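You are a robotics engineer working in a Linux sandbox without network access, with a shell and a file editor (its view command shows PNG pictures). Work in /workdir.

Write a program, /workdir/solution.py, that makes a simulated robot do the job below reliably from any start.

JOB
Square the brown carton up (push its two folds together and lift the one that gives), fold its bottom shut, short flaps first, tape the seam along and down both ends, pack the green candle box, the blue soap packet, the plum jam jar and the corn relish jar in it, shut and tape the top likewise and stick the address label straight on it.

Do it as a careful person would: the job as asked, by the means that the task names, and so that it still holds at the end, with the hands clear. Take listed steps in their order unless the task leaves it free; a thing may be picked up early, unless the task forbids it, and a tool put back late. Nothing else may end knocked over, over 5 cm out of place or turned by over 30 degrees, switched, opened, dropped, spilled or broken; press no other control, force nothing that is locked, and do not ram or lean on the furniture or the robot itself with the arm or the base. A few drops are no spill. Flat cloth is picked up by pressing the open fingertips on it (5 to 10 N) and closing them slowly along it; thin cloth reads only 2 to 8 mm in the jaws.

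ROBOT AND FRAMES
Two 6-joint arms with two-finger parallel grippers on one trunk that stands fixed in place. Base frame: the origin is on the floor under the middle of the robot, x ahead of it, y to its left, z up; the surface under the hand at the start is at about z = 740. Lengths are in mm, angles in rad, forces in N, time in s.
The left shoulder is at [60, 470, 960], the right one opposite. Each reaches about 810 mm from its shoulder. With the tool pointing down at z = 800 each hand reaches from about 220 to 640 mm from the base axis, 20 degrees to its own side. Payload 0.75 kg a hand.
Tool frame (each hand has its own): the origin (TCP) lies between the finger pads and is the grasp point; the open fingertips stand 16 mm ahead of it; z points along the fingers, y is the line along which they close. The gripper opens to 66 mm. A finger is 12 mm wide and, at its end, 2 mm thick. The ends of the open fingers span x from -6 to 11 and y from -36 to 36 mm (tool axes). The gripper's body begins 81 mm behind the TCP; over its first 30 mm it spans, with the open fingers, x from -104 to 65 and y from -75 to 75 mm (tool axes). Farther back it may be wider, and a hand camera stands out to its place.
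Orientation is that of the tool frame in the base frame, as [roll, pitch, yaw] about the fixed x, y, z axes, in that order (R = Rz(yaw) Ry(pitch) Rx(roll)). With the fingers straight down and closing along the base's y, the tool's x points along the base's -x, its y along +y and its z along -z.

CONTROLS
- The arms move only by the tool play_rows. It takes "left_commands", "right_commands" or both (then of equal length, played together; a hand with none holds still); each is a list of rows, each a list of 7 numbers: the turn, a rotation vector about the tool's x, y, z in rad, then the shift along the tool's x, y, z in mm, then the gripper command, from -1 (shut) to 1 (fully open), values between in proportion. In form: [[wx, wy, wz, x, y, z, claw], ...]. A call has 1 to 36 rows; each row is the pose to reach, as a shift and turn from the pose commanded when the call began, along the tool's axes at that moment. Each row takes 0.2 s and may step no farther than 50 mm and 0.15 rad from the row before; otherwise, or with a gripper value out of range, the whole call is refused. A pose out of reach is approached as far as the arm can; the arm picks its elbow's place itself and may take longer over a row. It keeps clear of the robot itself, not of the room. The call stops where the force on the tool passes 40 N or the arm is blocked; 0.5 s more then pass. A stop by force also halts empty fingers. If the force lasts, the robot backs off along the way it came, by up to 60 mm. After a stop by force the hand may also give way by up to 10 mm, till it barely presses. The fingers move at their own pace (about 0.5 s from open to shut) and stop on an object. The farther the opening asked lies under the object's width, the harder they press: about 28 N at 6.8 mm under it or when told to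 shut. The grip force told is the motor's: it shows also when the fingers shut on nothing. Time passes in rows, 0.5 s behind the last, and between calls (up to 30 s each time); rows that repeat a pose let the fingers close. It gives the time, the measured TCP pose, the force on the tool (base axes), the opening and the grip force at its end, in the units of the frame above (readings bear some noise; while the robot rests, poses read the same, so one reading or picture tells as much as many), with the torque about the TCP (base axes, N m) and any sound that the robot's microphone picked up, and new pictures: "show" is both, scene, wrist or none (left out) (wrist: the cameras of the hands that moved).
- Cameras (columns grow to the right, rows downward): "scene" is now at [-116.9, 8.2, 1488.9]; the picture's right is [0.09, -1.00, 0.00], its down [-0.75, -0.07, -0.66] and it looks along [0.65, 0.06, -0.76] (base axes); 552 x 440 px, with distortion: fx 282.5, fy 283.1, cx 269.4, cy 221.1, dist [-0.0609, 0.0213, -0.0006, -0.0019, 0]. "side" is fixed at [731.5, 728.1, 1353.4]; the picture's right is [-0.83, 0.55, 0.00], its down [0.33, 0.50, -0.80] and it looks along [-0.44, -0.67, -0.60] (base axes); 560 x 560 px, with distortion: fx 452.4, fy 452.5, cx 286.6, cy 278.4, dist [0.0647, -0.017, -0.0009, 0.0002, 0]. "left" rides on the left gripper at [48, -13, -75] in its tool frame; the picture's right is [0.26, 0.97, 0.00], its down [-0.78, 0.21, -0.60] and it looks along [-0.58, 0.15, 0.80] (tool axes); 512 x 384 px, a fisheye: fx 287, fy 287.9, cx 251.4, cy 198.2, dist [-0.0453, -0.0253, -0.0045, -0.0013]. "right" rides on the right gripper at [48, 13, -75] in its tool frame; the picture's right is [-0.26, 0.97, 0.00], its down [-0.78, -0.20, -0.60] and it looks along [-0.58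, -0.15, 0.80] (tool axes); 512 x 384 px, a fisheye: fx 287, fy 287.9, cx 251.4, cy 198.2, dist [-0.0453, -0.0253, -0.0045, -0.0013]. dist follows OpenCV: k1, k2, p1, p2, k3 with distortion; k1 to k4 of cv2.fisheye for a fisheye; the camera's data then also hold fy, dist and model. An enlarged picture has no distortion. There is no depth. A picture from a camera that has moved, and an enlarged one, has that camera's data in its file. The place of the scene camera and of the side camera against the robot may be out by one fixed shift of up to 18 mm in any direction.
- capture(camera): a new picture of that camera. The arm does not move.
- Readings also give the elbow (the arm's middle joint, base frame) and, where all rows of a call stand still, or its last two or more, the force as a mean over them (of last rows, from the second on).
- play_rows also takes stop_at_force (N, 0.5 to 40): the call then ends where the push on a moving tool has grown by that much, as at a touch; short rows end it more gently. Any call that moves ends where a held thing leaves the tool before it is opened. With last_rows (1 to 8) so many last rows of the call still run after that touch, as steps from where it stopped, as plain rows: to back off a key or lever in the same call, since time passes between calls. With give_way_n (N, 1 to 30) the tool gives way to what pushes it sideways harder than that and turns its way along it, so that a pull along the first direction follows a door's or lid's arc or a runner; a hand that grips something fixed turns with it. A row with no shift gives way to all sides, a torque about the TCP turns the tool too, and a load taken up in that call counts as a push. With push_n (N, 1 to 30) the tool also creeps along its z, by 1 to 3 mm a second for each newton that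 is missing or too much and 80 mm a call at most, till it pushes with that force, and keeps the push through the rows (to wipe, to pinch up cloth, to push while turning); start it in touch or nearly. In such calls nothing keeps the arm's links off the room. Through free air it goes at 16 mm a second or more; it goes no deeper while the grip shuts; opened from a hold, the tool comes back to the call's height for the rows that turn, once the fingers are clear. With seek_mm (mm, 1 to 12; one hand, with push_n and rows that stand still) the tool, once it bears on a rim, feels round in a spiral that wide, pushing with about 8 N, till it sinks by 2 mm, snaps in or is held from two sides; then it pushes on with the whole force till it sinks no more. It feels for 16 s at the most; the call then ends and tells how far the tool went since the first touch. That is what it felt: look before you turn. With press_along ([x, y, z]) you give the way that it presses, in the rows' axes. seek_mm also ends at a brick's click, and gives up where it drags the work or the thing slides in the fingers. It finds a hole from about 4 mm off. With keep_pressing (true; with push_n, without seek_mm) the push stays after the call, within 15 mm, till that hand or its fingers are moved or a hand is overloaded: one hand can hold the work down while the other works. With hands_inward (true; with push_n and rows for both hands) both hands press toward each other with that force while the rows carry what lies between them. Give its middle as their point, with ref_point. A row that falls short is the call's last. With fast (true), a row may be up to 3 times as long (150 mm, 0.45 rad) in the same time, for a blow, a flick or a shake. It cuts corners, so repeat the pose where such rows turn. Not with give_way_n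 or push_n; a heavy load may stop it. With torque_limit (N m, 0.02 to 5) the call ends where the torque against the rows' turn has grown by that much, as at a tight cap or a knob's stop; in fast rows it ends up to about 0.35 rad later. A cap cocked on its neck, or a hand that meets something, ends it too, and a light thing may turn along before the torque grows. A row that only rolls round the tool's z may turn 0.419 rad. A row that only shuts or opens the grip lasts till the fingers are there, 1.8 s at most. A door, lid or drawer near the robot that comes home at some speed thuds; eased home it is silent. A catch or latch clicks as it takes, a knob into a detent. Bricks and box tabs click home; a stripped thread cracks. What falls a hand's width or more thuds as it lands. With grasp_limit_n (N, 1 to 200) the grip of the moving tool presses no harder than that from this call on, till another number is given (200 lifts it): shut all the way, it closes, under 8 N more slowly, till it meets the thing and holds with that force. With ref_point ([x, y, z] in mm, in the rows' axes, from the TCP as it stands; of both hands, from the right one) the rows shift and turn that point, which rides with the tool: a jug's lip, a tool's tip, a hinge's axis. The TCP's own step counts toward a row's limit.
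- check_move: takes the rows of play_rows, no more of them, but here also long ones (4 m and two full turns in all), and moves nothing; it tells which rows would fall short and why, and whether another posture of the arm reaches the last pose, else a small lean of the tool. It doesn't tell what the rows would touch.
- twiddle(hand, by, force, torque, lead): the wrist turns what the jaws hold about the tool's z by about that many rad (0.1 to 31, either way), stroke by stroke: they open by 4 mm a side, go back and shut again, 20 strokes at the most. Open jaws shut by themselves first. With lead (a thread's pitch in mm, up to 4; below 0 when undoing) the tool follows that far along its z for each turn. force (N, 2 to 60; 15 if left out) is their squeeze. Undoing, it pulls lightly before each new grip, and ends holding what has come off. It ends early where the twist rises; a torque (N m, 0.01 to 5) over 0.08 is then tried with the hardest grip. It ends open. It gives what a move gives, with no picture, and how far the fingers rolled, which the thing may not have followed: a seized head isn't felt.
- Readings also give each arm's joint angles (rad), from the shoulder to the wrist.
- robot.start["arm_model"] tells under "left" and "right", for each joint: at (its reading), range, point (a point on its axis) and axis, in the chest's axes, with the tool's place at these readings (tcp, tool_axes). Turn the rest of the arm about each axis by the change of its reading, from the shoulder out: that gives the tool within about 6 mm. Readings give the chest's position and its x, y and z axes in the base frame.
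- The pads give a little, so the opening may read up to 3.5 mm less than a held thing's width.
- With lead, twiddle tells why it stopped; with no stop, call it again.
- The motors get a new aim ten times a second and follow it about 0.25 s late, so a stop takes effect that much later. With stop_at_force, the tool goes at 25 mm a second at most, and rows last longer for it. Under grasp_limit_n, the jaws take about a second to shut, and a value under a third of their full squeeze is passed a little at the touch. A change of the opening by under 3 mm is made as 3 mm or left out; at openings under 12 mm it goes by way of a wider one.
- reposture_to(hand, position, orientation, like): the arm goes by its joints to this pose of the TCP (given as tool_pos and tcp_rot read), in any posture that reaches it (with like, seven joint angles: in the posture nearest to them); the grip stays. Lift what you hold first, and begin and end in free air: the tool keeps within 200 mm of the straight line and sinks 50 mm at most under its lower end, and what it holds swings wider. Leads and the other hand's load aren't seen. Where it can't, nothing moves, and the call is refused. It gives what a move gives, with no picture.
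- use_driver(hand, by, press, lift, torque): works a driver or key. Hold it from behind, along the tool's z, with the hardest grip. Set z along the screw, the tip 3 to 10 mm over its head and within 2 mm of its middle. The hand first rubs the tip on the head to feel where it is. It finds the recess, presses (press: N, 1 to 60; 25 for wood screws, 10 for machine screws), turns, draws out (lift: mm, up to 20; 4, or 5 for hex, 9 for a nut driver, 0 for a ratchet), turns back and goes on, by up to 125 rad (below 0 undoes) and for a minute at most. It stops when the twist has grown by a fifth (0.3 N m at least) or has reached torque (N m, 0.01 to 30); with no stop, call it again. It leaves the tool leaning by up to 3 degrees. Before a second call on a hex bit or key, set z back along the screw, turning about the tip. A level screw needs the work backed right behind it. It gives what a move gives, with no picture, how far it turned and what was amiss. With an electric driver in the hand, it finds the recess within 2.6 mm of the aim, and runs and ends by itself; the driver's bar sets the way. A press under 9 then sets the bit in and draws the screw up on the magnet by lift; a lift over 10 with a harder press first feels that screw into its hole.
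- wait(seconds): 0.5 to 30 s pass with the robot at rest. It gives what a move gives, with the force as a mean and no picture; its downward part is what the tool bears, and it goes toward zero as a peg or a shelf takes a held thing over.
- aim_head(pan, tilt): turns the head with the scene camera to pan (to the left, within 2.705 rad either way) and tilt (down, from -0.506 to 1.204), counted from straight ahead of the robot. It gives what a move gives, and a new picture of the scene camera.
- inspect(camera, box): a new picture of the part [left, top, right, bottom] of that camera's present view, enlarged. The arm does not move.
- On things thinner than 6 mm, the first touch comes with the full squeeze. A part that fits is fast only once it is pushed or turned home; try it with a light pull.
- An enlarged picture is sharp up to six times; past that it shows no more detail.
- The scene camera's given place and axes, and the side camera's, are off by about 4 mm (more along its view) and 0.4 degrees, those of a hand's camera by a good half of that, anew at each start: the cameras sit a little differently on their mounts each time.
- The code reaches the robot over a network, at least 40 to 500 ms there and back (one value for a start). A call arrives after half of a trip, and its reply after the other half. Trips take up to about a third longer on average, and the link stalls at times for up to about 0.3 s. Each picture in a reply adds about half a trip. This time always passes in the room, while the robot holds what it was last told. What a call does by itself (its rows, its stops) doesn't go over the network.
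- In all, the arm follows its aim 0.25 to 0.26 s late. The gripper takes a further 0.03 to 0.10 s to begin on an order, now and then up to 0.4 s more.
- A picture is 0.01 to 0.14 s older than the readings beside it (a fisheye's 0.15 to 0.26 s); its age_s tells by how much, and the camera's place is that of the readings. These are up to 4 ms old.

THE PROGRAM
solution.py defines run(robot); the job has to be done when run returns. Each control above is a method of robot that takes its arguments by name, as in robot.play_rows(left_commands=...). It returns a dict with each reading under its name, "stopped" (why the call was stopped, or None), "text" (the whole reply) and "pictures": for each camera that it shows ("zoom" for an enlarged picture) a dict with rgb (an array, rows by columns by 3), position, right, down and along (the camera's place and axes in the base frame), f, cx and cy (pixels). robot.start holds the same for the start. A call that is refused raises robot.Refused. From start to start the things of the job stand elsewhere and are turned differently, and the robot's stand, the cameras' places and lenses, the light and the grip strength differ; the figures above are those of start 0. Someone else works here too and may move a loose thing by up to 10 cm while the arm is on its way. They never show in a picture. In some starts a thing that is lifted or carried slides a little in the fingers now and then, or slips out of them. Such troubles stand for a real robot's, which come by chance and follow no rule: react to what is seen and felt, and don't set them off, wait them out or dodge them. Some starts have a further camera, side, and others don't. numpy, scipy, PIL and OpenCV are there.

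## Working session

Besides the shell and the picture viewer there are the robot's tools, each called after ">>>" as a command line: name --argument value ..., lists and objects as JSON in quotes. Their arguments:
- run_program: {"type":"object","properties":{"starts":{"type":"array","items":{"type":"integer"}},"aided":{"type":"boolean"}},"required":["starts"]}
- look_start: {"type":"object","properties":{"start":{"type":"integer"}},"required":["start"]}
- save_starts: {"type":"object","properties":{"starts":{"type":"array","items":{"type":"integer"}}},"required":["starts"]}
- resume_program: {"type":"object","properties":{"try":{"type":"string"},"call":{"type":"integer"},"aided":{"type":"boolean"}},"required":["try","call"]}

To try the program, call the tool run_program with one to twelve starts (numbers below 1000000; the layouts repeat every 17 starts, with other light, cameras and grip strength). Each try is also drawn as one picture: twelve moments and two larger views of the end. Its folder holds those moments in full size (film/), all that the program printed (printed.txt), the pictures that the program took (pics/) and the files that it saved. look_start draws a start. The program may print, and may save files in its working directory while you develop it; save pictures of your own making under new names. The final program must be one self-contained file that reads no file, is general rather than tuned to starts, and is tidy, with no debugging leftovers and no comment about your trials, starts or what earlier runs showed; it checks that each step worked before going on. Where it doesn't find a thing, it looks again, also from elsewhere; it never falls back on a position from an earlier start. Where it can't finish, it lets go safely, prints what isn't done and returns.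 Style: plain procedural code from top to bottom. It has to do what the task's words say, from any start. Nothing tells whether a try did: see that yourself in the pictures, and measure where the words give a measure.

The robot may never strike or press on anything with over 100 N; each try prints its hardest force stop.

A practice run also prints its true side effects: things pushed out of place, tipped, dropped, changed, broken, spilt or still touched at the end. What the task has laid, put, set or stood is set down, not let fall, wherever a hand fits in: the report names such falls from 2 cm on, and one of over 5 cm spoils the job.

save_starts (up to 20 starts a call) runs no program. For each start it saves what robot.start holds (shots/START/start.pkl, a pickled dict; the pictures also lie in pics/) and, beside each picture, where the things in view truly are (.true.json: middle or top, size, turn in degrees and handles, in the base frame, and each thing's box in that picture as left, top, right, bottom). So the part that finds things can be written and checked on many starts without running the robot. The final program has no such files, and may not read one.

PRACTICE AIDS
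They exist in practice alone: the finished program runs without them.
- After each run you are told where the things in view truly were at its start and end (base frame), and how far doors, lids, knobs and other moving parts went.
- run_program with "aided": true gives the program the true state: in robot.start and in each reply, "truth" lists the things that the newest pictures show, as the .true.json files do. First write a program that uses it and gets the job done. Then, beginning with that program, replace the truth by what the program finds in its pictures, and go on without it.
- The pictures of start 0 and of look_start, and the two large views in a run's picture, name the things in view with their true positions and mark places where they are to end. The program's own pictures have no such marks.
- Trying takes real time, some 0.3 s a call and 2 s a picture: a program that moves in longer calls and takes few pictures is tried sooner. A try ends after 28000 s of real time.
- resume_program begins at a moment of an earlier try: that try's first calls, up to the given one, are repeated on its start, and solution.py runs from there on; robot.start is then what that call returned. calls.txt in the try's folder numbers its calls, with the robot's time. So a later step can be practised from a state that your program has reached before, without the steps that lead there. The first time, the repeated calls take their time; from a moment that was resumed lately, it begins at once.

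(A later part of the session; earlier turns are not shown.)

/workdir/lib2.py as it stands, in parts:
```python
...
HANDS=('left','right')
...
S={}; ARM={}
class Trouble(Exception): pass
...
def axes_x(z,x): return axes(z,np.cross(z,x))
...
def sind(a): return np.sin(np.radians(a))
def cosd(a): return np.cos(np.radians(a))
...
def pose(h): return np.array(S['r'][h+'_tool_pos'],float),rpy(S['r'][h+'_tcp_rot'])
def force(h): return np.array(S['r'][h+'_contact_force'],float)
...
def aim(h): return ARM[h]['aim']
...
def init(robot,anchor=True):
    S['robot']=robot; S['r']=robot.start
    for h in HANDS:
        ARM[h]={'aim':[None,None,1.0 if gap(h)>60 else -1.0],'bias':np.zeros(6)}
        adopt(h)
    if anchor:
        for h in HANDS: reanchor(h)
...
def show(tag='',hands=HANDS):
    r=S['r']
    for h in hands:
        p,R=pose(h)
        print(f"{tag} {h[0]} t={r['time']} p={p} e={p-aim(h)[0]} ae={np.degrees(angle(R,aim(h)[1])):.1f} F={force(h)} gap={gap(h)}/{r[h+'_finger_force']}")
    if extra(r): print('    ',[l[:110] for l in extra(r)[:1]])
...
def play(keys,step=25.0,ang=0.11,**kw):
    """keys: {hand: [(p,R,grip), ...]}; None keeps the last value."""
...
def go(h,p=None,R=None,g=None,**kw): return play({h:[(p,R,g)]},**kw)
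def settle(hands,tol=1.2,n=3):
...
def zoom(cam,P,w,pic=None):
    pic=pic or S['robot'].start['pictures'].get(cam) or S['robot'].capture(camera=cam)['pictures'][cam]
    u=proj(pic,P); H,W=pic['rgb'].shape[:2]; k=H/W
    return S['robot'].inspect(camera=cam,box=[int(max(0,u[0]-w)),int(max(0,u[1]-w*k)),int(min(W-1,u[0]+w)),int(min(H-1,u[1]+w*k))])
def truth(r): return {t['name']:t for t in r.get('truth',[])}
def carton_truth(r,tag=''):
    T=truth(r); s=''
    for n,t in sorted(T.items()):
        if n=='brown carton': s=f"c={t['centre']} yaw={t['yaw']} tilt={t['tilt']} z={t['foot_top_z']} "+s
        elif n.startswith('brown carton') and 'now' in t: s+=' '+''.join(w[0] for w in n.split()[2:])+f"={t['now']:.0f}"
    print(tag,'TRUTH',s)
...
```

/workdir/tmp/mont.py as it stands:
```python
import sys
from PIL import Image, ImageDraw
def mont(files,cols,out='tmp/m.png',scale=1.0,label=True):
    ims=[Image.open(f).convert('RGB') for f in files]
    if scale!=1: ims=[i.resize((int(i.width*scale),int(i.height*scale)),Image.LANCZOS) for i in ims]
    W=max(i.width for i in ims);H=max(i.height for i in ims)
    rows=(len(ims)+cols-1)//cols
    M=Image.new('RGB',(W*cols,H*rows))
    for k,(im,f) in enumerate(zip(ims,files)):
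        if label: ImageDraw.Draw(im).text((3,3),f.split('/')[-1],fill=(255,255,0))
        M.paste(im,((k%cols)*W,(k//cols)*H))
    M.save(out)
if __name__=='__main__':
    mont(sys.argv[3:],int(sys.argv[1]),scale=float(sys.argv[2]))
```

>>> run_program --starts '[3]' --aided true

```text
start 3: the program ran to its end; ended at 22 s after 14 calls; force stops 1, the hardest at 40 N; side effects: farm carton right is still touched; farm carton back is still touched; farm carton left is still touched; picture: runs/014_start3/film.png
truly, at the start (base frame, mm): brown carton middle [415.0, 5.0, 742.0], turned -90.0 degrees; green candle box middle [415.0, 325.0, 760.0], turned 98.0 degrees; brown carton inside top [370.0, 5.0, 828.0], turned -90.0 degrees; blue soap packet middle [410.0, 198.0, 755.0], turned -4.0 degrees; plum jam jar middle [311.0, 368.0, 773.0], turned 159.0 degrees; corn relish jar middle [305.0, 205.0, 773.0], turned -90.0 degrees; address label middle [495.0, -400.0, 815.0], turned -90.0 degrees; red tape gun middle [550.0, 306.0, 769.0], turned -82.0 degrees; brown carton front bottom flap middle [321.0, 5.0, 742.0], turned to 0.0 degrees (shut 90.0, open 0.0); brown carton left bottom flap middle [325.0, 40.0, 749.0], turned to 0.0 degrees (shut 90.0, open 0.0); brown carton back bottom flap middle [321.0, -165.0, 752.0], turned to 0.0 degrees (shut 90.0, open 0.0); brown carton left wall middle [415.0, 40.0, 749.0], turned to 2.0 degrees (shut 90.0, open 0.0); brown carton back wall middle [415.0, -165.0, 752.0], turned to 178.0 degrees (shut 90.0, open 0.0); brown carton left top flap middle [505.0, 40.0, 749.0], turned to 0.0 degrees (shut 90.0, open 0.0); brown carton front top flap middle [509.0, 5.0, 742.0], turned to 0.0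 degrees (shut 90.0, open 0.0); brown carton back top flap middle [509.0, -165.0, 752.0], turned to 0.0 degrees (shut 90.0, open 0.0)
truly, at the end (base frame, mm): brown carton middle [437.0, -38.0, 786.0], turned -92.0 degrees; green candle box middle [415.0, 325.0, 760.0], turned 98.0 degrees; brown carton inside top [393.0, -4.0, 867.0], turned -92.0 degrees; blue soap packet middle [410.0, 198.0, 755.0], turned -4.0 degrees; plum jam jar middle [311.0, 368.0, 773.0], turned 159.0 degrees; corn relish jar middle [305.0, 205.0, 773.0], turned -90.0 degrees; address label middle [495.0, -400.0, 815.0], turned -90.0 degrees; brown carton left wall middle [438.0, -3.0, 779.0], turned to 2.0 degrees (shut 90.0, open 0.0); brown carton left bottom flap middle [348.0, 0.0, 779.0], turned to 0.0 degrees (shut 90.0, open 0.0); brown carton right wall middle [431.0, -227.0, 865.0], turned to 2.0 degrees (shut 90.0, open 0.0); brown carton right bottom flap middle [341.0, -224.0, 865.0], turned to -0.0 degrees (shut 90.0, open 0.0); brown carton left top flap middle [528.0, -6.0, 779.0], turned to 0.0 degrees (shut 90.0, open 0.0); brown carton front bottom flap middle [343.0, -35.0, 786.0], turned to 0.0 degrees (shut 90.0, open 0.0); brown carton back wall middle [432.0, -192.0, 859.0], turned to 178.0 degrees (shut 90.0, open 0.0); brown carton right top flap middle [521.0, -230.0, 865.0], turned to -0.0 degrees (shut 90.0, open 0.0); brown carton front top flap middle [531.0, -41.0, 786.0], turned to 0.0 degrees (shut 90.0, open 0.0)
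truly, parts that move: brown carton front bottom flap turns from 90 (shut) to 0 (open) degrees: 0 at the start, 0 to 0 on the way, 0 at the end; brown carton left bottom flap turns from 90 (shut) to 0 (open) degrees: 0 at the start, 0 to 0 on the way, 0 at the end; brown carton back bottom flap turns from 90 (shut) to 0 (open) degrees: 0 at the start, 0 to 0 on the way, 0 at the end; brown carton left wall turns from 90 (shut) to 0 (open) degrees: 2 at the start, 2 to 2 on the way, 2 at the end; brown carton back wall turns from 90 (shut) to 0 (open) degrees: 178 at the start, 178 to 178 on the way, 178 at the end; brown carton left top flap turns from 90 (shut) to 0 (open) degrees: 0 at the start, 0 to 0 on the way, 0 at the end; brown carton front top flap turns from 90 (shut) to 0 (open) degrees: 0 at the start, 0 to 0 on the way, 0 at the end; brown carton back top flap turns from 90 (shut) to 0 (open) degrees: 0 at the start, 0 to 0 on the way, 0 at the end
[400.  126.  747.5] [ 400.  -286.   745.6]
d=14 l t=15.7 p=[402.7 134.  764.5] e=[2.7 5.8 5.8] ae=0.2 F=[-7.6 14.5 10.8] gap=0.0/17.9
d=14 r t=15.7 p=[ 404.  -295.5  761.3] e=[ 4.  -7.3 -0.5] ae=1.2 F=[ -4.1 -10.4   3.2] gap=0.0/17.3
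th=20 l t=17.3 p=[403.8 122.8 767.1] e=[3.8 3.1 7.4] ae=0.7 F=[-2.6  7.3  6.6] gap=0.0/18.1
th=20 r t=17.3 p=[ 402.5 -293.2  814.9] e=[ 2.5 -3.2  0.9] ae=0.5 F=[-1.  -2.2 -2.6] gap=0.0/16.8
 TRUTH c=[420.0, 8.0, 758.0] yaw=-90.0 tilt=8 z=[740.0, 775.0]  bbf=0 btf=0 bw=178 fbf=0 ftf=0 lbf=0 ltf=0 lw=2
th=45 l t=19.8 p=[410.1  91.7 770.9] e=[10.1  9.3 10.7] ae=0.9 F=[-5.3 16.2 13.4] gap=0.0/18.2
th=45 r t=19.8 p=[ 403.4 -301.5  876.2] e=[ 3.4 -9.3  0.1] ae=1.4 F=[-1.3 -7.9 -2.3] gap=0.0/17.2
 TRUTH c=[424.0, -11.0, 775.0] yaw=-90.0 tilt=16 z=[740.0, 811.0]  bbf=0 btf=0 bw=178 fbf=0 ftf=0 lbf=0 ltf=0 lw=2
th=70 l t=21.9 p=[426.3  64.2 772.8] e=[0. 0. 0.] ae=0.0 F=[ 3.  -2.7  3.3] gap=0.8/1.1
th=70 r t=21.9 p=[ 411.1 -317.3  913.4] e=[0. 0. 0.] ae=0.0 F=[ 0.8 -3.9  2.1] gap=0.0/17.2
     ['stopped in row 7 (left hand): the force on the tool passed its limit at 40 N (the readings are from after the ']
 TRUTH c=[437.0, -38.0, 786.0] yaw=-92.0 tilt=22 z=[740.0, 833.0]  bbf=0 btf=0 bw=178 fbf=0 ftf=0 lbf=0 ltf=0 lw=2
```

```bash
cd /workdir; python3 tmp/mont.py 3 0.8 runs/014_start3/pics/*zoom.png
```

```text
(no output)
```

View /workdir/tmp/m.png

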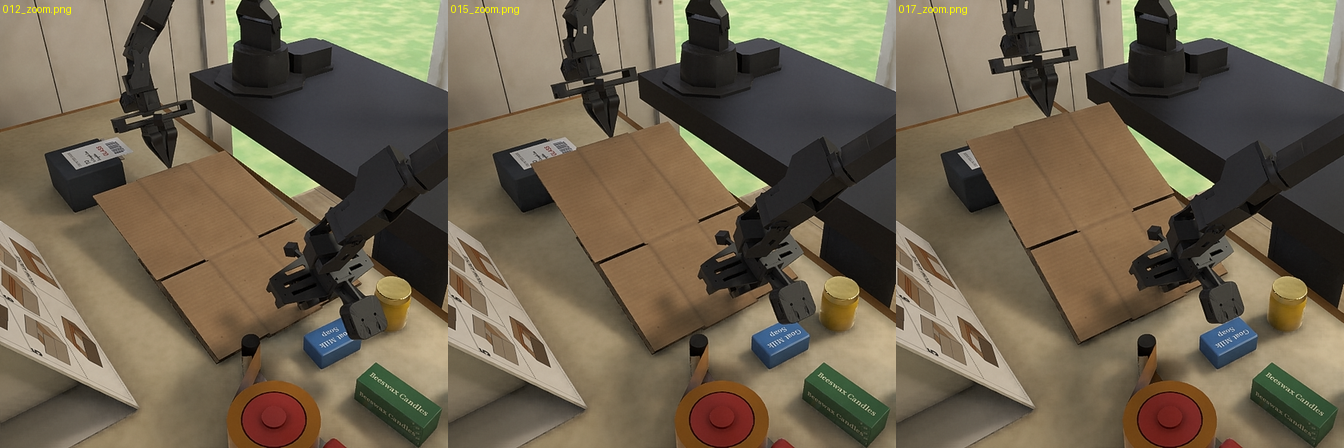

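```bash
cd /workdir && cat lib2.py && ls runs
```

```text
import numpy as np, cv2, time
from scipy.spatial.transform import Rotation as Rot
np.set_printoptions(precision=1,suppress=True,linewidth=160)
HANDS=('left','right')
SIDE={'left':1.0,'right':-1.0}
X,Y,Z=np.eye(3)
LIMITS=np.array([[-3.0,3.0],[-1.78,1.19],[0.07,3.07],[-3.0,3.0],[-1.80,2.16],[-3.0,3.0]])
UPPER=np.hypot(59.55,300.0); CRANK=np.arctan2(59.55,300.0)
S={}; ARM={}
class Trouble(Exception): pass
def unit(v):
    v=np.asarray(v,float); return v/np.linalg.norm(v)
def turn(axis,deg): return Rot.from_rotvec(unit(axis)*np.radians(deg)).as_matrix()
def rpy(r): return Rot.from_euler('xyz',r).as_matrix()
def axes(z,y):
    z=unit(z); y=np.asarray(y,float); y=unit(y-z*(y@z)); return np.column_stack([np.cross(y,z),y,z])
def axes_x(z,x): return axes(z,np.cross(z,x))
def Rz(a): c,s=np.cos(a),np.sin(a); return np.array([[c,-s,0],[s,c,0],[0,0,1.]])
def Ry(a): c,s=np.cos(a),np.sin(a); return np.array([[c,0,s],[0,1.,0],[-s,0,c]])
def sind(a): return np.sin(np.radians(a))
def cosd(a): return np.cos(np.radians(a))
def shoulder(h): return np.array([60.0,470.0*SIDE[h],960.0])
def fk(h,q):
    s=-SIDE[h]; A=Rz(s*q[0]); F=A@Ry(q[1]+q[2]); R=F@Rz(s*q[3])@Ry(q[4])@Rz(s*q[5])
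    return shoulder(h)+A@Ry(q[1])@[59.55,0,300.0]+300.0*F[:,2]+199.7*R[:,2],R
def ik_all(h,p,R):
    s=-SIDE[h]; w=p-199.7*R[:,2]-shoulder(h); d=np.linalg.norm(w)
    if d>UPPER+299.0 or d<60: return []
    az=np.arctan2(w[1],w[0]); pitch=np.arctan2(np.hypot(w[0],w[1]),w[2])
    a=np.arccos((UPPER**2+d*d-300.0**2)/(2*UPPER*d)); b=np.arccos((300.0**2+d*d-UPPER**2)/(600.0*d))
    q1=pitch-a-CRANK; q2=pitch+b-q1
    W=(Rz(az)@Ry(q1+q2)).T@R; out=[]
    for sg in (1,-1):
        q4=sg*np.arccos(np.clip(W[2,2],-1,1))
        out.append(np.array([s*az,q1,q2,s*np.arctan2(sg*W[1,2],sg*W[0,2]),q4,s*np.arctan2(sg*W[2,1],-sg*W[2,0])]))
    return out
def margin(q): return min((q-LIMITS[:,0]).min(),(LIMITS[:,1]-q).min())
def ik(h,p,R,near):
    c=[q for q in ik_all(h,np.asarray(p,float),R) if margin(q)>0]
    return min(c,key=lambda q:np.abs(q-near).sum()) if c else None
def joints(h): return np.delete(np.array(S['r'][h+'_joint angles'],float),2)
def pose(h): return np.array(S['r'][h+'_tool_pos'],float),rpy(S['r'][h+'_tcp_rot'])
def force(h): return np.array(S['r'][h+'_contact_force'],float)
def gap(h): return S['r'][h+'_finger_gap']
def angle(A,B): return np.linalg.norm(Rot.from_matrix(A.T@B).as_rotvec())
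def aim(h): return ARM[h]['aim']
def play_of(q):
    r=UPPER*np.sin(q[1]+CRANK)+300*np.sin(q[1]+q[2])
    return np.array([4,11+0.021*r,9.5,4,6,4])/1000, np.array([0,0.07*(r-235),0,0,3,0])/1000
def adopt(h):
    """The commanded pose is the measured one."""
    a=ARM[h]; p,R=pose(h); a['cmd']=(p,R); a['aim']=[p,R,a['aim'][2]]
    q=ik(h,p,R,joints(h)); q=joints(h) if q is None else q
    w,sag=play_of(q); a['q']=q; a['target']=q+a['bias']; a['slack']=np.clip((sag-a['bias'])/w,-1,1)
def init(robot,anchor=True):
    S['robot']=robot; S['r']=robot.start
    for h in HANDS:
        ARM[h]={'aim':[None,None,1.0 if gap(h)>60 else -1.0],'bias':np.zeros(6)}
        adopt(h)
    if anchor:
        for h in HANDS: reanchor(h)
def reanchor(h):
    p,R=pose(h)
    S['r']=S['robot'].reposture_to(hand=h,position=[float(v) for v in p],orientation=[float(v) for v in S['r'][h+'_tcp_rot']],like=S['r'][h+'_joint angles'])
    adopt(h)
    if not any('measured one' in l for l in extra(S['r'])): ARM[h]['cmd']=(p,R)
def extra(r):
    return [l for l in r['text'].split('\n') if not l.startswith(('time','left_','right_','chest','head pan','left joints','right joints','stops so far'))]
def show(tag='',hands=HANDS):
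    r=S['r']
    for h in hands:
        p,R=pose(h)
        print(f"{tag} {h[0]} t={r['time']} p={p} e={p-aim(h)[0]} ae={np.degrees(angle(R,aim(h)[1])):.1f} F={force(h)} gap={gap(h)}/{r[h+'_finger_force']}")
    if extra(r): print('    ',[l[:110] for l in extra(r)[:1]])
def blend(a,b,t):
    return [a[0]+(b[0]-a[0])*t,a[1]@Rot.from_rotvec(Rot.from_matrix(a[1].T@b[1]).as_rotvec()*t).as_matrix(),b[2]]
def divide(seqs,step,ang):
    n=len(next(iter(seqs.values()))); out={h:[] for h in seqs}
    for i in range(1,n):
        m=int(max(1,*[np.ceil(max(np.linalg.norm(s[i][0]-s[i-1][0])/step,angle(s[i][1],s[i-1][1])/ang)-1e-6) for s in seqs.values()]))
        for h,s in seqs.items(): out[h]+=[blend(s[i-1],s[i],(j+1)/m) for j in range(m)]
    return out
def play(keys,step=25.0,ang=0.11,**kw):
    """keys: {hand: [(p,R,grip), ...]}; None keeps the last value."""
    full={}
    for h in keys:
        seq=[aim(h)]
        for k in keys[h]:
            k=list(k)+[None]*(3-len(k))
            seq.append([seq[-1][i] if k[i] is None else (np.asarray(k[i],float) if i<2 else k[i]) for i in range(3)])
        full[h]=seq
    n=max(len(s) for s in full.values())
    for h in full: full[h]+=[full[h][-1]]*(n-len(full[h]))
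    want=divide(full,step,ang); cmds={}; new={}
    for h in want:
        a=dict(ARM[h]); cmds[h]=[[*a['cmd'],a['aim'][2]]]
        for p,R,g in want[h]:
            q=ik(h,p,R,a['q'])
            if q is None or np.abs(q-a['q']).max()>0.7: raise Trouble(f'{h} hand cannot reach {p} z={R[:,2].round(2).tolist()} from {a["q"].round(2).tolist()} {None if q is None else q.round(2).tolist()}')
            t=q+a['bias']; a['slack']=np.clip(a['slack']+(t-a['target'])/0.001,-1,1); a['target']=t; a['q']=q
            w,sag=play_of(q); cmds[h].append([*fk(h,t+w*a['slack']-sag),g])
        a['aim']=want[h][-1]; new[h]=a
    path=divide(cmds,49.0,0.148)
    N=len(next(iter(path.values()))); size=int(np.ceil(N/np.ceil(N/36)))
    pic=kw.pop('show',None)
    for h in new: ARM[h]=new[h]
    for i in range(0,N,size):
        args=dict(kw)
        if pic and i+size>=N: args['show']=pic
        for h in path:
            p0,R0=ARM[h]['cmd']
            args[h+'_commands']=[[float(v) for v in (*Rot.from_matrix(R0.T@R).as_rotvec(),*(R0.T@(p-p0)),g)] for p,R,g in path[h][i:i+size]]
        r=S['r']=S['robot'].play_rows(**args)
        for h in path:
            ARM[h]['cmd']=tuple(path[h][i:i+size][-1][:2])
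            if r['stopped'] and "row's line" in r['stopped']:
                k=i+int(r['stopped'].split('row ')[1].split()[0].strip(':'))-1
                a,b=(path[h][k-1] if k else cmds[h][0]),path[h][k]
                d=b[0]-a[0]; t=(pose(h)[0]-a[0])@d/max(d@d,1e-6)
                slack=ARM[h]['slack']; adopt(h); ARM[h]['cmd']=(a[0]+t*d,blend(a,b,np.clip(t,0,1))[1])
            elif r['stopped'] or 'push_n' in kw or 'give_way_n' in kw or h+' hand out of reach' in r['text']: adopt(h)
        if r['stopped']: break
    return r
def go(h,p=None,R=None,g=None,**kw): return play({h:[(p,R,g)]},**kw)
def settle(hands,tol=1.2,n=3):
    for _ in range(n):
        todo=[h for h in hands if np.linalg.norm(pose(h)[0]-aim(h)[0])>tol or angle(pose(h)[1],aim(h)[1])>0.02]
        if not todo: return
        for h in todo:
            q=ik(h,*pose(h),joints(h)); q=joints(h) if q is None else q
            e=ARM[h]['q']-q; e[np.abs(e)<0.0015]=0
            ARM[h]['bias']=np.clip(ARM[h]['bias']+0.8*e,-0.04,0.04)
        play({h:[(None,)] for h in todo})
def joint_keys(h,p,R,g=None,near=None):
    q0=ARM[h]['q']; q1=ik(h,p,R,q0 if near is None else near)
    if q1 is None: raise Trouble(f'no ik {h} {p} {R}')
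    n=int(np.ceil(np.abs(q1-q0).max()/0.08))+1
    return [(*fk(h,q0+(q1-q0)*(i+1)/n),g) for i in range(n)]
def swing(h,p,R,g=None,near=None,**kw):
    kw.setdefault('step',45); kw.setdefault('ang',0.14)
    return play({h:joint_keys(h,p,R,g,near)},**kw)
def proj(pic,P):
    d=np.asarray(P,float)-pic['position']; x,y,z=d@pic['right'],d@pic['down'],d@pic['along']
    if pic.get('model')=='fisheye':
        r=np.hypot(x,y); t=np.arctan2(r,z); k=pic['dist']; td=t*(1+k[0]*t**2+k[1]*t**4+k[2]*t**6+k[3]*t**8)
        return np.array([pic['cx']+pic['f']*td*x/r,pic['cy']+pic['fy']*td*y/r])
    return np.array([pic['cx']+pic['f']*x/z,pic['cy']+pic.get('fy',pic['f'])*y/z])
def zoom(cam,P,w,pic=None):
    pic=pic or S['robot'].start['pictures'].get(cam) or S['robot'].capture(camera=cam)['pictures'][cam]
    u=proj(pic,P); H,W=pic['rgb'].shape[:2]; k=H/W
    return S['robot'].inspect(camera=cam,box=[int(max(0,u[0]-w)),int(max(0,u[1]-w*k)),int(min(W-1,u[0]+w)),int(min(H-1,u[1]+w*k))])
def truth(r): return {t['name']:t for t in r.get('truth',[])}
def carton_truth(r,tag=''):
    T=truth(r); s=''
    for n,t in sorted(T.items()):
        if n=='brown carton': s=f"c={t['centre']} yaw={t['yaw']} tilt={t['tilt']} z={t['foot_top_z']} "+s
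        elif n.startswith('brown carton') and 'now' in t: s+=' '+''.join(w[0] for w in n.split()[2:])+f"={t['now']:.0f}"
    print(tag,'TRUTH',s)
def tip(P,R): return P-16*R[:,2]
002_start5
003_start5
004_start5
005_start3
006_start3
007_start3
008_start3
009_start3
010_start11
010_start5
011_start3
012_start3
013_start3
014_start3
```

```bash
cd /workdir && diff <(cat lib2.py) solution.py | head -150; cat tmp/mont.py; cat tmp/summ.py
```

```text
159a160,188
> def edge(P,R): return P-R@[11,0,16]
> def run(robot):
>     init(robot,anchor=False); T=truth(robot.start)
>     c=np.array(T['brown carton']['centre']); yaw=np.radians(T['brown carton']['yaw'])
>     u=-np.array([np.cos(yaw),np.sin(yaw),0]); a=np.cross(u,Z)   # u: to the left, a: away
>     L=c+121*u-15*a; Rr=c-291*u-15*a; L[2]=Rr[2]=740
>     lean=lambda t,s: axes_x(-Z*cosd(t)+s*u*sind(t),s*u)
>     RL=lean(22,-1); RR=lean(22,1)
>     play({'left':[(edge(L+10*u+Z*150,RL),RL,-1),(edge(L+10*u+Z*20,RL),)],'right':[(edge(Rr-10*u+Z*150,RR),RR,-1),(edge(Rr-10*u+Z*20,RR),)]})
>     settle(HANDS)
>     for h,P in (('left',L),('right',Rr)):
>         go(h,aim(h)[0]-25*Z,step=3,stop_at_force=5); p,R=pose(h); P[2]=(p+R@[11,0,16])[2]
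>     print(L,Rr)
>     play({'left':[(edge(L+10*u+Z*.5,RL),RL)],'right':[(edge(Rr-10*u+Z*5.5,RR),RR)]})
>     d=14
>     play({'left':[(edge(L-d*u+Z*.5,RL),RL)],'right':[(edge(Rr+d*u+Z*5.5,RR),RR)]},step=5); show(f'd={d}')
>     def keys(t):
>         s=170*(1-cosd(t)); k=np.clip((t-45)/45,0,1.3)
>         RL=lean(22+14*k,-1); dd=d-4*min(1,t/45)
>         return (edge(L-(dd+s)*u+Z*(0.5+2.7*k+1.5*min(1,t/30)),RL),RL),(edge(Rr+dd*u+Z*(170*sind(t)-0.4),RR),RR)
>     prev=2
>     for th in (20,45,70,90,98):
>         K=[keys(t) for t in np.linspace(prev,th,6)[1:]]; prev=th
>         play({'left':[k[0] for k in K],'right':[k[1] for k in K]},step=12); show(f'th={th}')
>         carton_truth(zoom('side',c-85*u+Z*50,190))
>         if S['r']['stopped']: return
>     for k in range(4):
>         go('right',aim('right')[0]-u*30+Z*3,step=10); show('back',['right'])
>         carton_truth(zoom('side',c-85*u+Z*50,190))
import sys
from PIL import Image, ImageDraw
def mont(files,cols,out='tmp/m.png',scale=1.0,label=True):
    ims=[Image.open(f).convert('RGB') for f in files]
    if scale!=1: ims=[i.resize((int(i.width*scale),int(i.height*scale)),Image.LANCZOS) for i in ims]
    W=max(i.width for i in ims);H=max(i.height for i in ims)
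    rows=(len(ims)+cols-1)//cols
    M=Image.new('RGB',(W*cols,H*rows))
    for k,(im,f) in enumerate(zip(ims,files)):
        if label: ImageDraw.Draw(im).text((3,3),f.split('/')[-1],fill=(255,255,0))
        M.paste(im,((k%cols)*W,(k//cols)*H))
    M.save(out)
if __name__=='__main__':
    mont(sys.argv[3:],int(sys.argv[1]),scale=float(sys.argv[2]))
import json,pickle,numpy as np
for s in range(17):
    T={}
    import glob
    for f in glob.glob(f'shots/{s}/pics/*.true.json'):
        for t in json.load(open(f))['things']: T[t['name']]=t
    st=pickle.load(open(f'shots/{s}/start.pkl','rb'))
    print('--',s,list(st['pictures']),st['left_tool_pos'],st['right_tool_pos'],st['chest position'],st['head pan, tilt'], st['arm_model']['left']['point'][1])
    for n,t in T.items():
        if 'flap' in n: continue
        print('   ',n,t.get('centre',t.get('top')),t.get('size'),t.get('yaw'),t.get('handles',''),t.get('now',''),t.get('pivot',''))
```

View /workdir/start0/pics/000_scene.png

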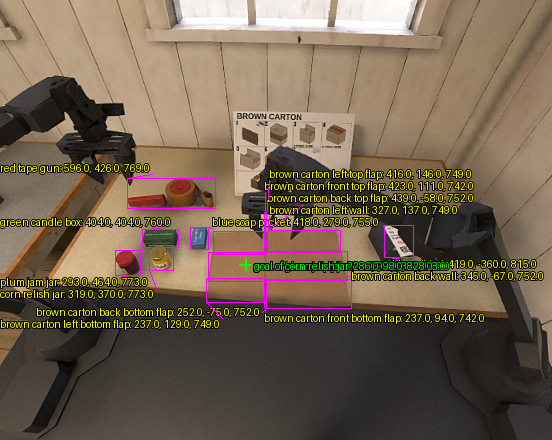

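View /workdir/start0/pics/000_side.png

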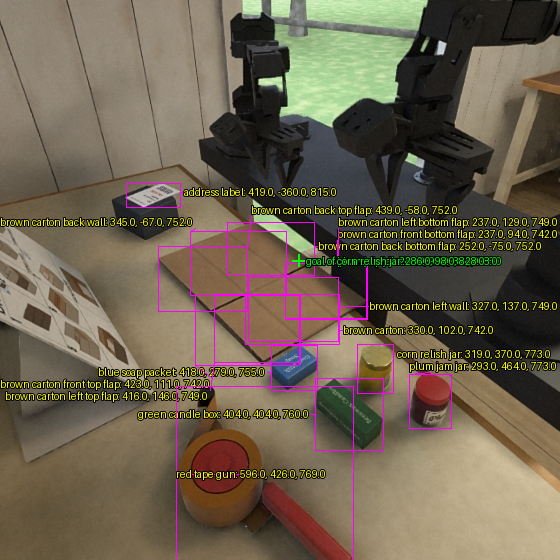

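```bash
cd /workdir && cat runs/014_start3/printed.txt; cat runs/014_start3/calls.txt; echo; cat runs/013_start3/printed.txt; ls runs/013_start3 runs/013_start3/*; python3 -c "
import json
print(json.dumps(json.load(open('shots/3/pics/000_side.true.json')),indent=0)[:6000].replace('\n',''))"
```

```text
[400.  126.  747.5] [ 400.  -286.   745.6]
d=14 l t=15.7 p=[402.7 134.  764.5] e=[2.7 5.8 5.8] ae=0.2 F=[-7.6 14.5 10.8] gap=0.0/17.9
d=14 r t=15.7 p=[ 404.  -295.5  761.3] e=[ 4.  -7.3 -0.5] ae=1.2 F=[ -4.1 -10.4   3.2] gap=0.0/17.3
th=20 l t=17.3 p=[403.8 122.8 767.1] e=[3.8 3.1 7.4] ae=0.7 F=[-2.6  7.3  6.6] gap=0.0/18.1
th=20 r t=17.3 p=[ 402.5 -293.2  814.9] e=[ 2.5 -3.2  0.9] ae=0.5 F=[-1.  -2.2 -2.6] gap=0.0/16.8
 TRUTH c=[420.0, 8.0, 758.0] yaw=-90.0 tilt=8 z=[740.0, 775.0]  bbf=0 btf=0 bw=178 fbf=0 ftf=0 lbf=0 ltf=0 lw=2
th=45 l t=19.8 p=[410.1  91.7 770.9] e=[10.1  9.3 10.7] ae=0.9 F=[-5.3 16.2 13.4] gap=0.0/18.2
th=45 r t=19.8 p=[ 403.4 -301.5  876.2] e=[ 3.4 -9.3  0.1] ae=1.4 F=[-1.3 -7.9 -2.3] gap=0.0/17.2
 TRUTH c=[424.0, -11.0, 775.0] yaw=-90.0 tilt=16 z=[740.0, 811.0]  bbf=0 btf=0 bw=178 fbf=0 ftf=0 lbf=0 ltf=0 lw=2
th=70 l t=21.9 p=[426.3  64.2 772.8] e=[0. 0. 0.] ae=0.0 F=[ 3.  -2.7  3.3] gap=0.8/1.1
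th=70 r t=21.9 p=[ 411.1 -317.3  913.4] e=[0. 0. 0.] ae=0.0 F=[ 0.8 -3.9  2.1] gap=0.0/17.2
     ['stopped in row 7 (left hand): the force on the tool passed its limit at 40 N (the readings are from after the ']
 TRUTH c=[437.0, -38.0, 786.0] yaw=-92.0 tilt=22 z=[740.0, 833.0]  bbf=0 btf=0 bw=178 fbf=0 ftf=0 lbf=0 ltf=0 lw=2
1 4.8 s play_rows
2 5.7 s play_rows
3 6.7 s play_rows
4 7.7 s play_rows
5 10.3 s play_rows
6 12.9 s play_rows
7 14.0 s play_rows
8 15.7 s play_rows
9 17.3 s play_rows
10 17.5 s inspect
11 19.8 s play_rows
12 19.9 s inspect
13 21.9 s play_rows
14 22.1 s inspect

{'left': np.float64(758.1), 'right': np.float64(756.2)}
d=-8 l t=15.0 p=[399.5 141.9 758.5] e=[-0.5  7.7 -0.1] ae=0.6 F=[-5.2  9.4  2.1] gap=0.0/18.3
d=-8 r t=15.0 p=[ 406.3 -296.8  760.7] e=[ 6.3 -2.6 -1. ] ae=1.4 F=[-3.4 -7.7  2.4] gap=0.0/17.7
d=-14 l t=16.0 p=[401.8 141.3 758.2] e=[ 1.8 13.1 -0.4] ae=1.0 F=[-6.1 16.3  6.1] gap=0.0/18.1
d=-14 r t=16.0 p=[ 408.  -297.3  760.9] e=[ 8.  -9.1 -0.8] ae=1.8 F=[ -4.3 -12.8   4.3] gap=0.0/17.3
d=15 l t=17.7 p=[403.  140.4 758.1] e=[ 3.  13.2 -0.5] ae=1.0 F=[-5.8 15.5  6.4] gap=0.0/18.8
d=15 r t=17.7 p=[ 406.1 -296.3  780. ] e=[ 6.1 -9.1 -1.2] ae=1.3 F=[ -1.1 -11.   -3.9] gap=0.0/17.5
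 TRUTH c=[420.0, 6.0, 742.0] yaw=-89.0 tilt=0 z=[740.0, 744.0]  bbf=0 btf=0 bw=172 fbf=0 lbf=0 ltf=0 lw=8 rtf=-0
d=20 l t=18.7 p=[404.3 140.  758.2] e=[ 4.3 17.8 -0.4] ae=1.4 F=[-8.1 22.4 11.3] gap=0.0/18.1
d=20 r t=18.7 p=[ 408.6 -296.7  777.8] e=[  8.6 -14.5  -3.4] ae=1.9 F=[ -3.7 -19.9   2.9] gap=0.0/16.9
 TRUTH c=[421.0, 6.0, 742.0] yaw=-90.0 tilt=0 z=[740.0, 744.0]  bbf=0 btf=0 bw=172 fbf=0 lbf=0 ltf=0 lw=8 rtf=-0
d=25 l t=19.8 p=[406.4 139.4 758.2] e=[ 6.4 22.2 -0.4] ae=1.7 F=[-9.3 28.2 13.3] gap=0.0/18.1
d=25 r t=19.8 p=[ 410.3 -297.2  776.7] e=[ 10.3 -20.   -4.5] ae=2.3 F=[ -4.3 -25.4   3.4] gap=0.0/16.6
 TRUTH c=[423.0, 5.0, 742.0] yaw=-90.0 tilt=0 z=[740.0, 744.0]  bbf=0 btf=0 bw=173 fbf=0 lbf=0 ltf=0 lw=7 rtf=-0
d=30 l t=20.9 p=[408.6 138.8 758.3] e=[ 8.6 26.6 -0.3] ae=2.1 F=[-10.4  32.6  15.3] gap=0.0/18.4
d=30 r t=20.9 p=[ 412.4 -297.7  775.8] e=[ 12.4 -25.5  -5.4] ae=2.8 F=[ -4.3 -30.3   4. ] gap=0.0/17.0
 TRUTH c=[425.0, 5.0, 742.0] yaw=-90.0 tilt=0 z=[740.0, 744.0]  bbf=0 btf=0 bw=173 fbf=0 lbf=0 ltf=0 lw=7 rtf=-0
d=35 l t=22.1 p=[411.9 139.  758.5] e=[0. 0. 0.] ae=0.0 F=[ 2.7 -1.1 -0.9] gap=0.0/0.1
d=35 r t=22.1 p=[ 415.6 -298.6  775.6] e=[0. 0. 0.] ae=0.0 F=[ 2.7 -1.3  0.1] gap=0.0/17.2
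     ['stopped in row 1 (left hand): the force on the tool passed its limit at 41 N (the readings are from after the ']
 TRUTH c=[428.0, 5.0, 743.0] yaw=-90.0 tilt=0 z=[740.0, 745.0]  bbf=0 btf=0 bw=174 fbf=0 lbf=0 ltf=0 lw=6 rtf=-0
runs/013_start3/calls.txt
runs/013_start3/film.png
runs/013_start3/printed.txt
runs/013_start3/solution.py

runs/013_start3:
calls.txt
film
film.png
pics
printed.txt
solution.py

runs/013_start3/film:
00_0s.png
01_0s.png
02_6s.png
03_6s.png
04_6s.png
05_13s.png
06_13s.png
07_18s.png
08_18s.png
09_18s.png
10_22s.png
11_22s.png

runs/013_start3/pics:
000_left.json
000_left.png
000_right.json
000_right.png
000_scene.json
000_scene.png
000_side.json
000_side.png
012_zoom.json
012_zoom.png
015_zoom.json
015_zoom.png
017_zoom.json
017_zoom.png
019_zoom.json
019_zoom.png
021_zoom.json
021_zoom.png
023_zoom.json
023_zoom.png
{"time_s": 0.0,"things": [{"name": "brown carton","centre": [415.0,5.0,742.0],"size": [240.0,101.0,4.0],"yaw": -90.0,"tilt": 0,"foot_top_z": [740.0,743.0],"box": [226,303,325,360]},{"name": "green candle box","centre": [415.0,325.0,760.0],"size": [100.0,40.0,40.0],"yaw": 98.0,"tilt": 0,"foot_top_z": [740.0,780.0],"box": [350,383,426,455]},{"name": "brown carton inside","top": [370.0,5.0,828.0],"size": [228.0,158.0],"yaw": -90.0},{"name": "blue soap packet","centre": [410.0,198.0,755.0],"size": [70.0,45.0,30.0],"yaw": -4.0,"tilt": 0,"foot_top_z": [740.0,770.0],"box": [308,344,358,388]},{"name": "plum jam jar","centre": [311.0,368.0,773.0],"size": [52.0,52.0,67.0],"yaw": 159.0,"tilt": 0,"foot_top_z": [740.0,807.0],"box": [436,369,482,425]},{"name": "corn relish jar","centre": [305.0,205.0,773.0],"size": [52.0,52.0,67.0],"yaw": -90.0,"tilt": 0,"foot_top_z": [740.0,807.0],"box": [365,310,399,357]},{"name": "address label","centre": [495.0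,-400.0,815.0],"size": [76.0,114.0,0.0],"yaw": -90.0,"tilt": 0,"foot_top_z": [814.0,816.0],"box": [103,192,164,219]},{"name": "red tape gun","centre": [550.0,306.0,769.0],"size": [307.0,125.0,58.0],"yaw": -82.0,"tilt": 0,"foot_top_z": [740.0,798.0],"handles": [[520.0,396.0,769.0]],"box": [243,358,416,539]},{"name": "brown carton front bottom flap","centre": [321.0,5.0,742.0],"handles": [[286.0,44.0,742.0]],"moves": "turns","axis": [0.0,1.0,0.0],"pivot": [364.0,5.0,742.0],"now": 0.0,"shut_open": [90.0,0.0],"box": [271,270,358,333]},{"name": "brown carton left bottom flap","centre": [325.0,40.0,749.0],"handles": [[290.0,13.0,750.0]],"moves": "turns","axis": [0.0,-1.0,0.03],"pivot": [368.0,40.0,749.0],"now": 0.0,"shut_open": [90.0,0.0],"box": [270,270,357,332]},{"name": "brown carton back bottom flap","centre": [321.0,-165.0,752.0],"handles": [[286.0,-204.0,752.0]],"moves": "turns","axis": [0.0,-1.0,0.0],"pivot": [364.0,-165.0,752.0],"now": 0.0,"shut_open": [90.0,0.0],"box": [213,222,304,283]},{"name": "brown carton left wall","centre": [415.0,40.0,749.0],"moves": "turns","axis": [-1.0,0.0,0.0],"pivot": [415.0,-45.0,750.0],"now": 2.0,"shut_open": [90.0,0.0],"box": [230,284,324,357]},{"name": "brown carton back wall","centre": [415.0,-165.0,752.0],"moves": "turns","axis": [-1.0,0.0,0.0],"pivot": [415.0,-285.0,750.0],"now": 178.0,"shut_open": [90.0,0.0],"box": [172,232,271,303]},{"name": "brown carton left top flap","centre": [505.0,40.0,749.0],"handles": [[540.0,40.0,749.0]],"moves": "turns","axis": [0.0,1.0,-0.03],"pivot": [462.0,40.0,749.0],"now": 0.0,"shut_open": [90.0,0.0],"box": [190,303,280,379]},{"name": "brown carton front top flap","centre": [509.0,5.0,742.0],"handles": [[544.0,5.0,742.0]],"moves": "turns","axis": [0.0,-1.0,0.0],"pivot": [466.0,5.0,742.0],"now": 0.0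,"shut_open": [90.0,0.0],"box": [172,303,279,382]},{"name": "brown carton back top flap","centre": [509.0,-165.0,752.0],"handles": [[544.0,-165.0,752.0]],"moves": "turns","axis": [0.0,1.0,0.0],"pivot": [466.0,-165.0,752.0],"now": 0.0,"shut_open": [90.0,0.0],"box": [136,247,227,320]}]}
```

```bash
cd /workdir && cat >> lib2.py <<'EOF'
def lag(h,d): return (aim(h)[0]-pose(h)[0])@d
def feel(hands,d,reach,step=3.0,limit=2.5):
    """Step along d till each hand trails its aim by limit more than at first."""
    base={h:lag(h,d) for h in hands}; todo=list(hands); out={}
    for i in range(int(reach/step)):
        play({h:[(aim(h)[0]+step*d,)] for h in todo})
        for h in list(todo):
            print('   feel',h,pose(h)[0],round(lag(h,d)-base[h],1),force(h))
            if lag(h,d)-base[h]>limit: todo.remove(h); out[h]=pose(h)
        if not todo: return out
    raise Trouble('nothing felt')
def edge(P,R): return P-R@[11,0,16]
EOF
cat lib2.py > solution.py; cat >> solution.py <<'EOF'
def run(robot):
    init(robot,anchor=False); T=truth(robot.start)
    c=np.array(T['brown carton']['centre']); yaw=np.radians(T['brown carton']['yaw'])
    u=-np.array([np.cos(yaw),np.sin(yaw),0]); a=np.cross(u,Z)   # u: to the left, a: away
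    L=c+121*u-15*a; Rr=c-291*u-15*a; L[2]=Rr[2]=740
    lean=lambda t,s: axes_x(-Z*cosd(t)+s*u*sind(t),s*u)
    RL=lean(22,-1); RR=lean(22,1)
    play({'left':[(edge(L+10*u+Z*150,RL),RL,-1),(edge(L+10*u+Z*10,RL),)],'right':[(edge(Rr-10*u+Z*150,RR),RR,-1),(edge(Rr-10*u+Z*10,RR),)]})
    settle(HANDS); show('above')
    f=feel(HANDS,-Z,30)
    for h,P in (('left',L),('right',Rr)):
        p,R=f[h]; P[2]=(p+R@[11,0,16])[2]
    print(L,Rr)
    play({'left':[(edge(L+10*u-Z*.5,RL),RL)],'right':[(edge(Rr-10*u+Z*5.5,RR),RR)]}); show('pre')
    d=14
    play({'left':[(edge(L-d*u-Z*.5,RL),RL)],'right':[(edge(Rr+d*u+Z*5.5,RR),RR)]},step=5); show(f'd={d}')
    def keys(t):
        s=170*(1-cosd(t)); k=np.clip((t-45)/45,0,1.3)
        RL=lean(22+14*k,-1); dd=d-4*min(1,t/45)
        return (edge(L-(dd+s)*u+Z*(-0.5+2.7*k+1.5*min(1,t/30)),RL),RL),(edge(Rr+dd*u+Z*(170*sind(t)-0.4),RR),RR)
    prev=2
    for th in (10,25,45,70,90,98):
        K=[keys(t) for t in np.linspace(prev,th,6)[1:]]; prev=th
        play({'left':[k[0] for k in K],'right':[k[1] for k in K]},step=12); show(f'th={th}')
        carton_truth(zoom('side',c-85*u+Z*50,190))
        if S['r']['stopped']: return
    for k in range(4):
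        go('right',aim('right')[0]-u*30+Z*3,step=10); show('back',['right'])
        carton_truth(zoom('side',c-85*u+Z*50,190))
EOF
```

```text
(no output)
```

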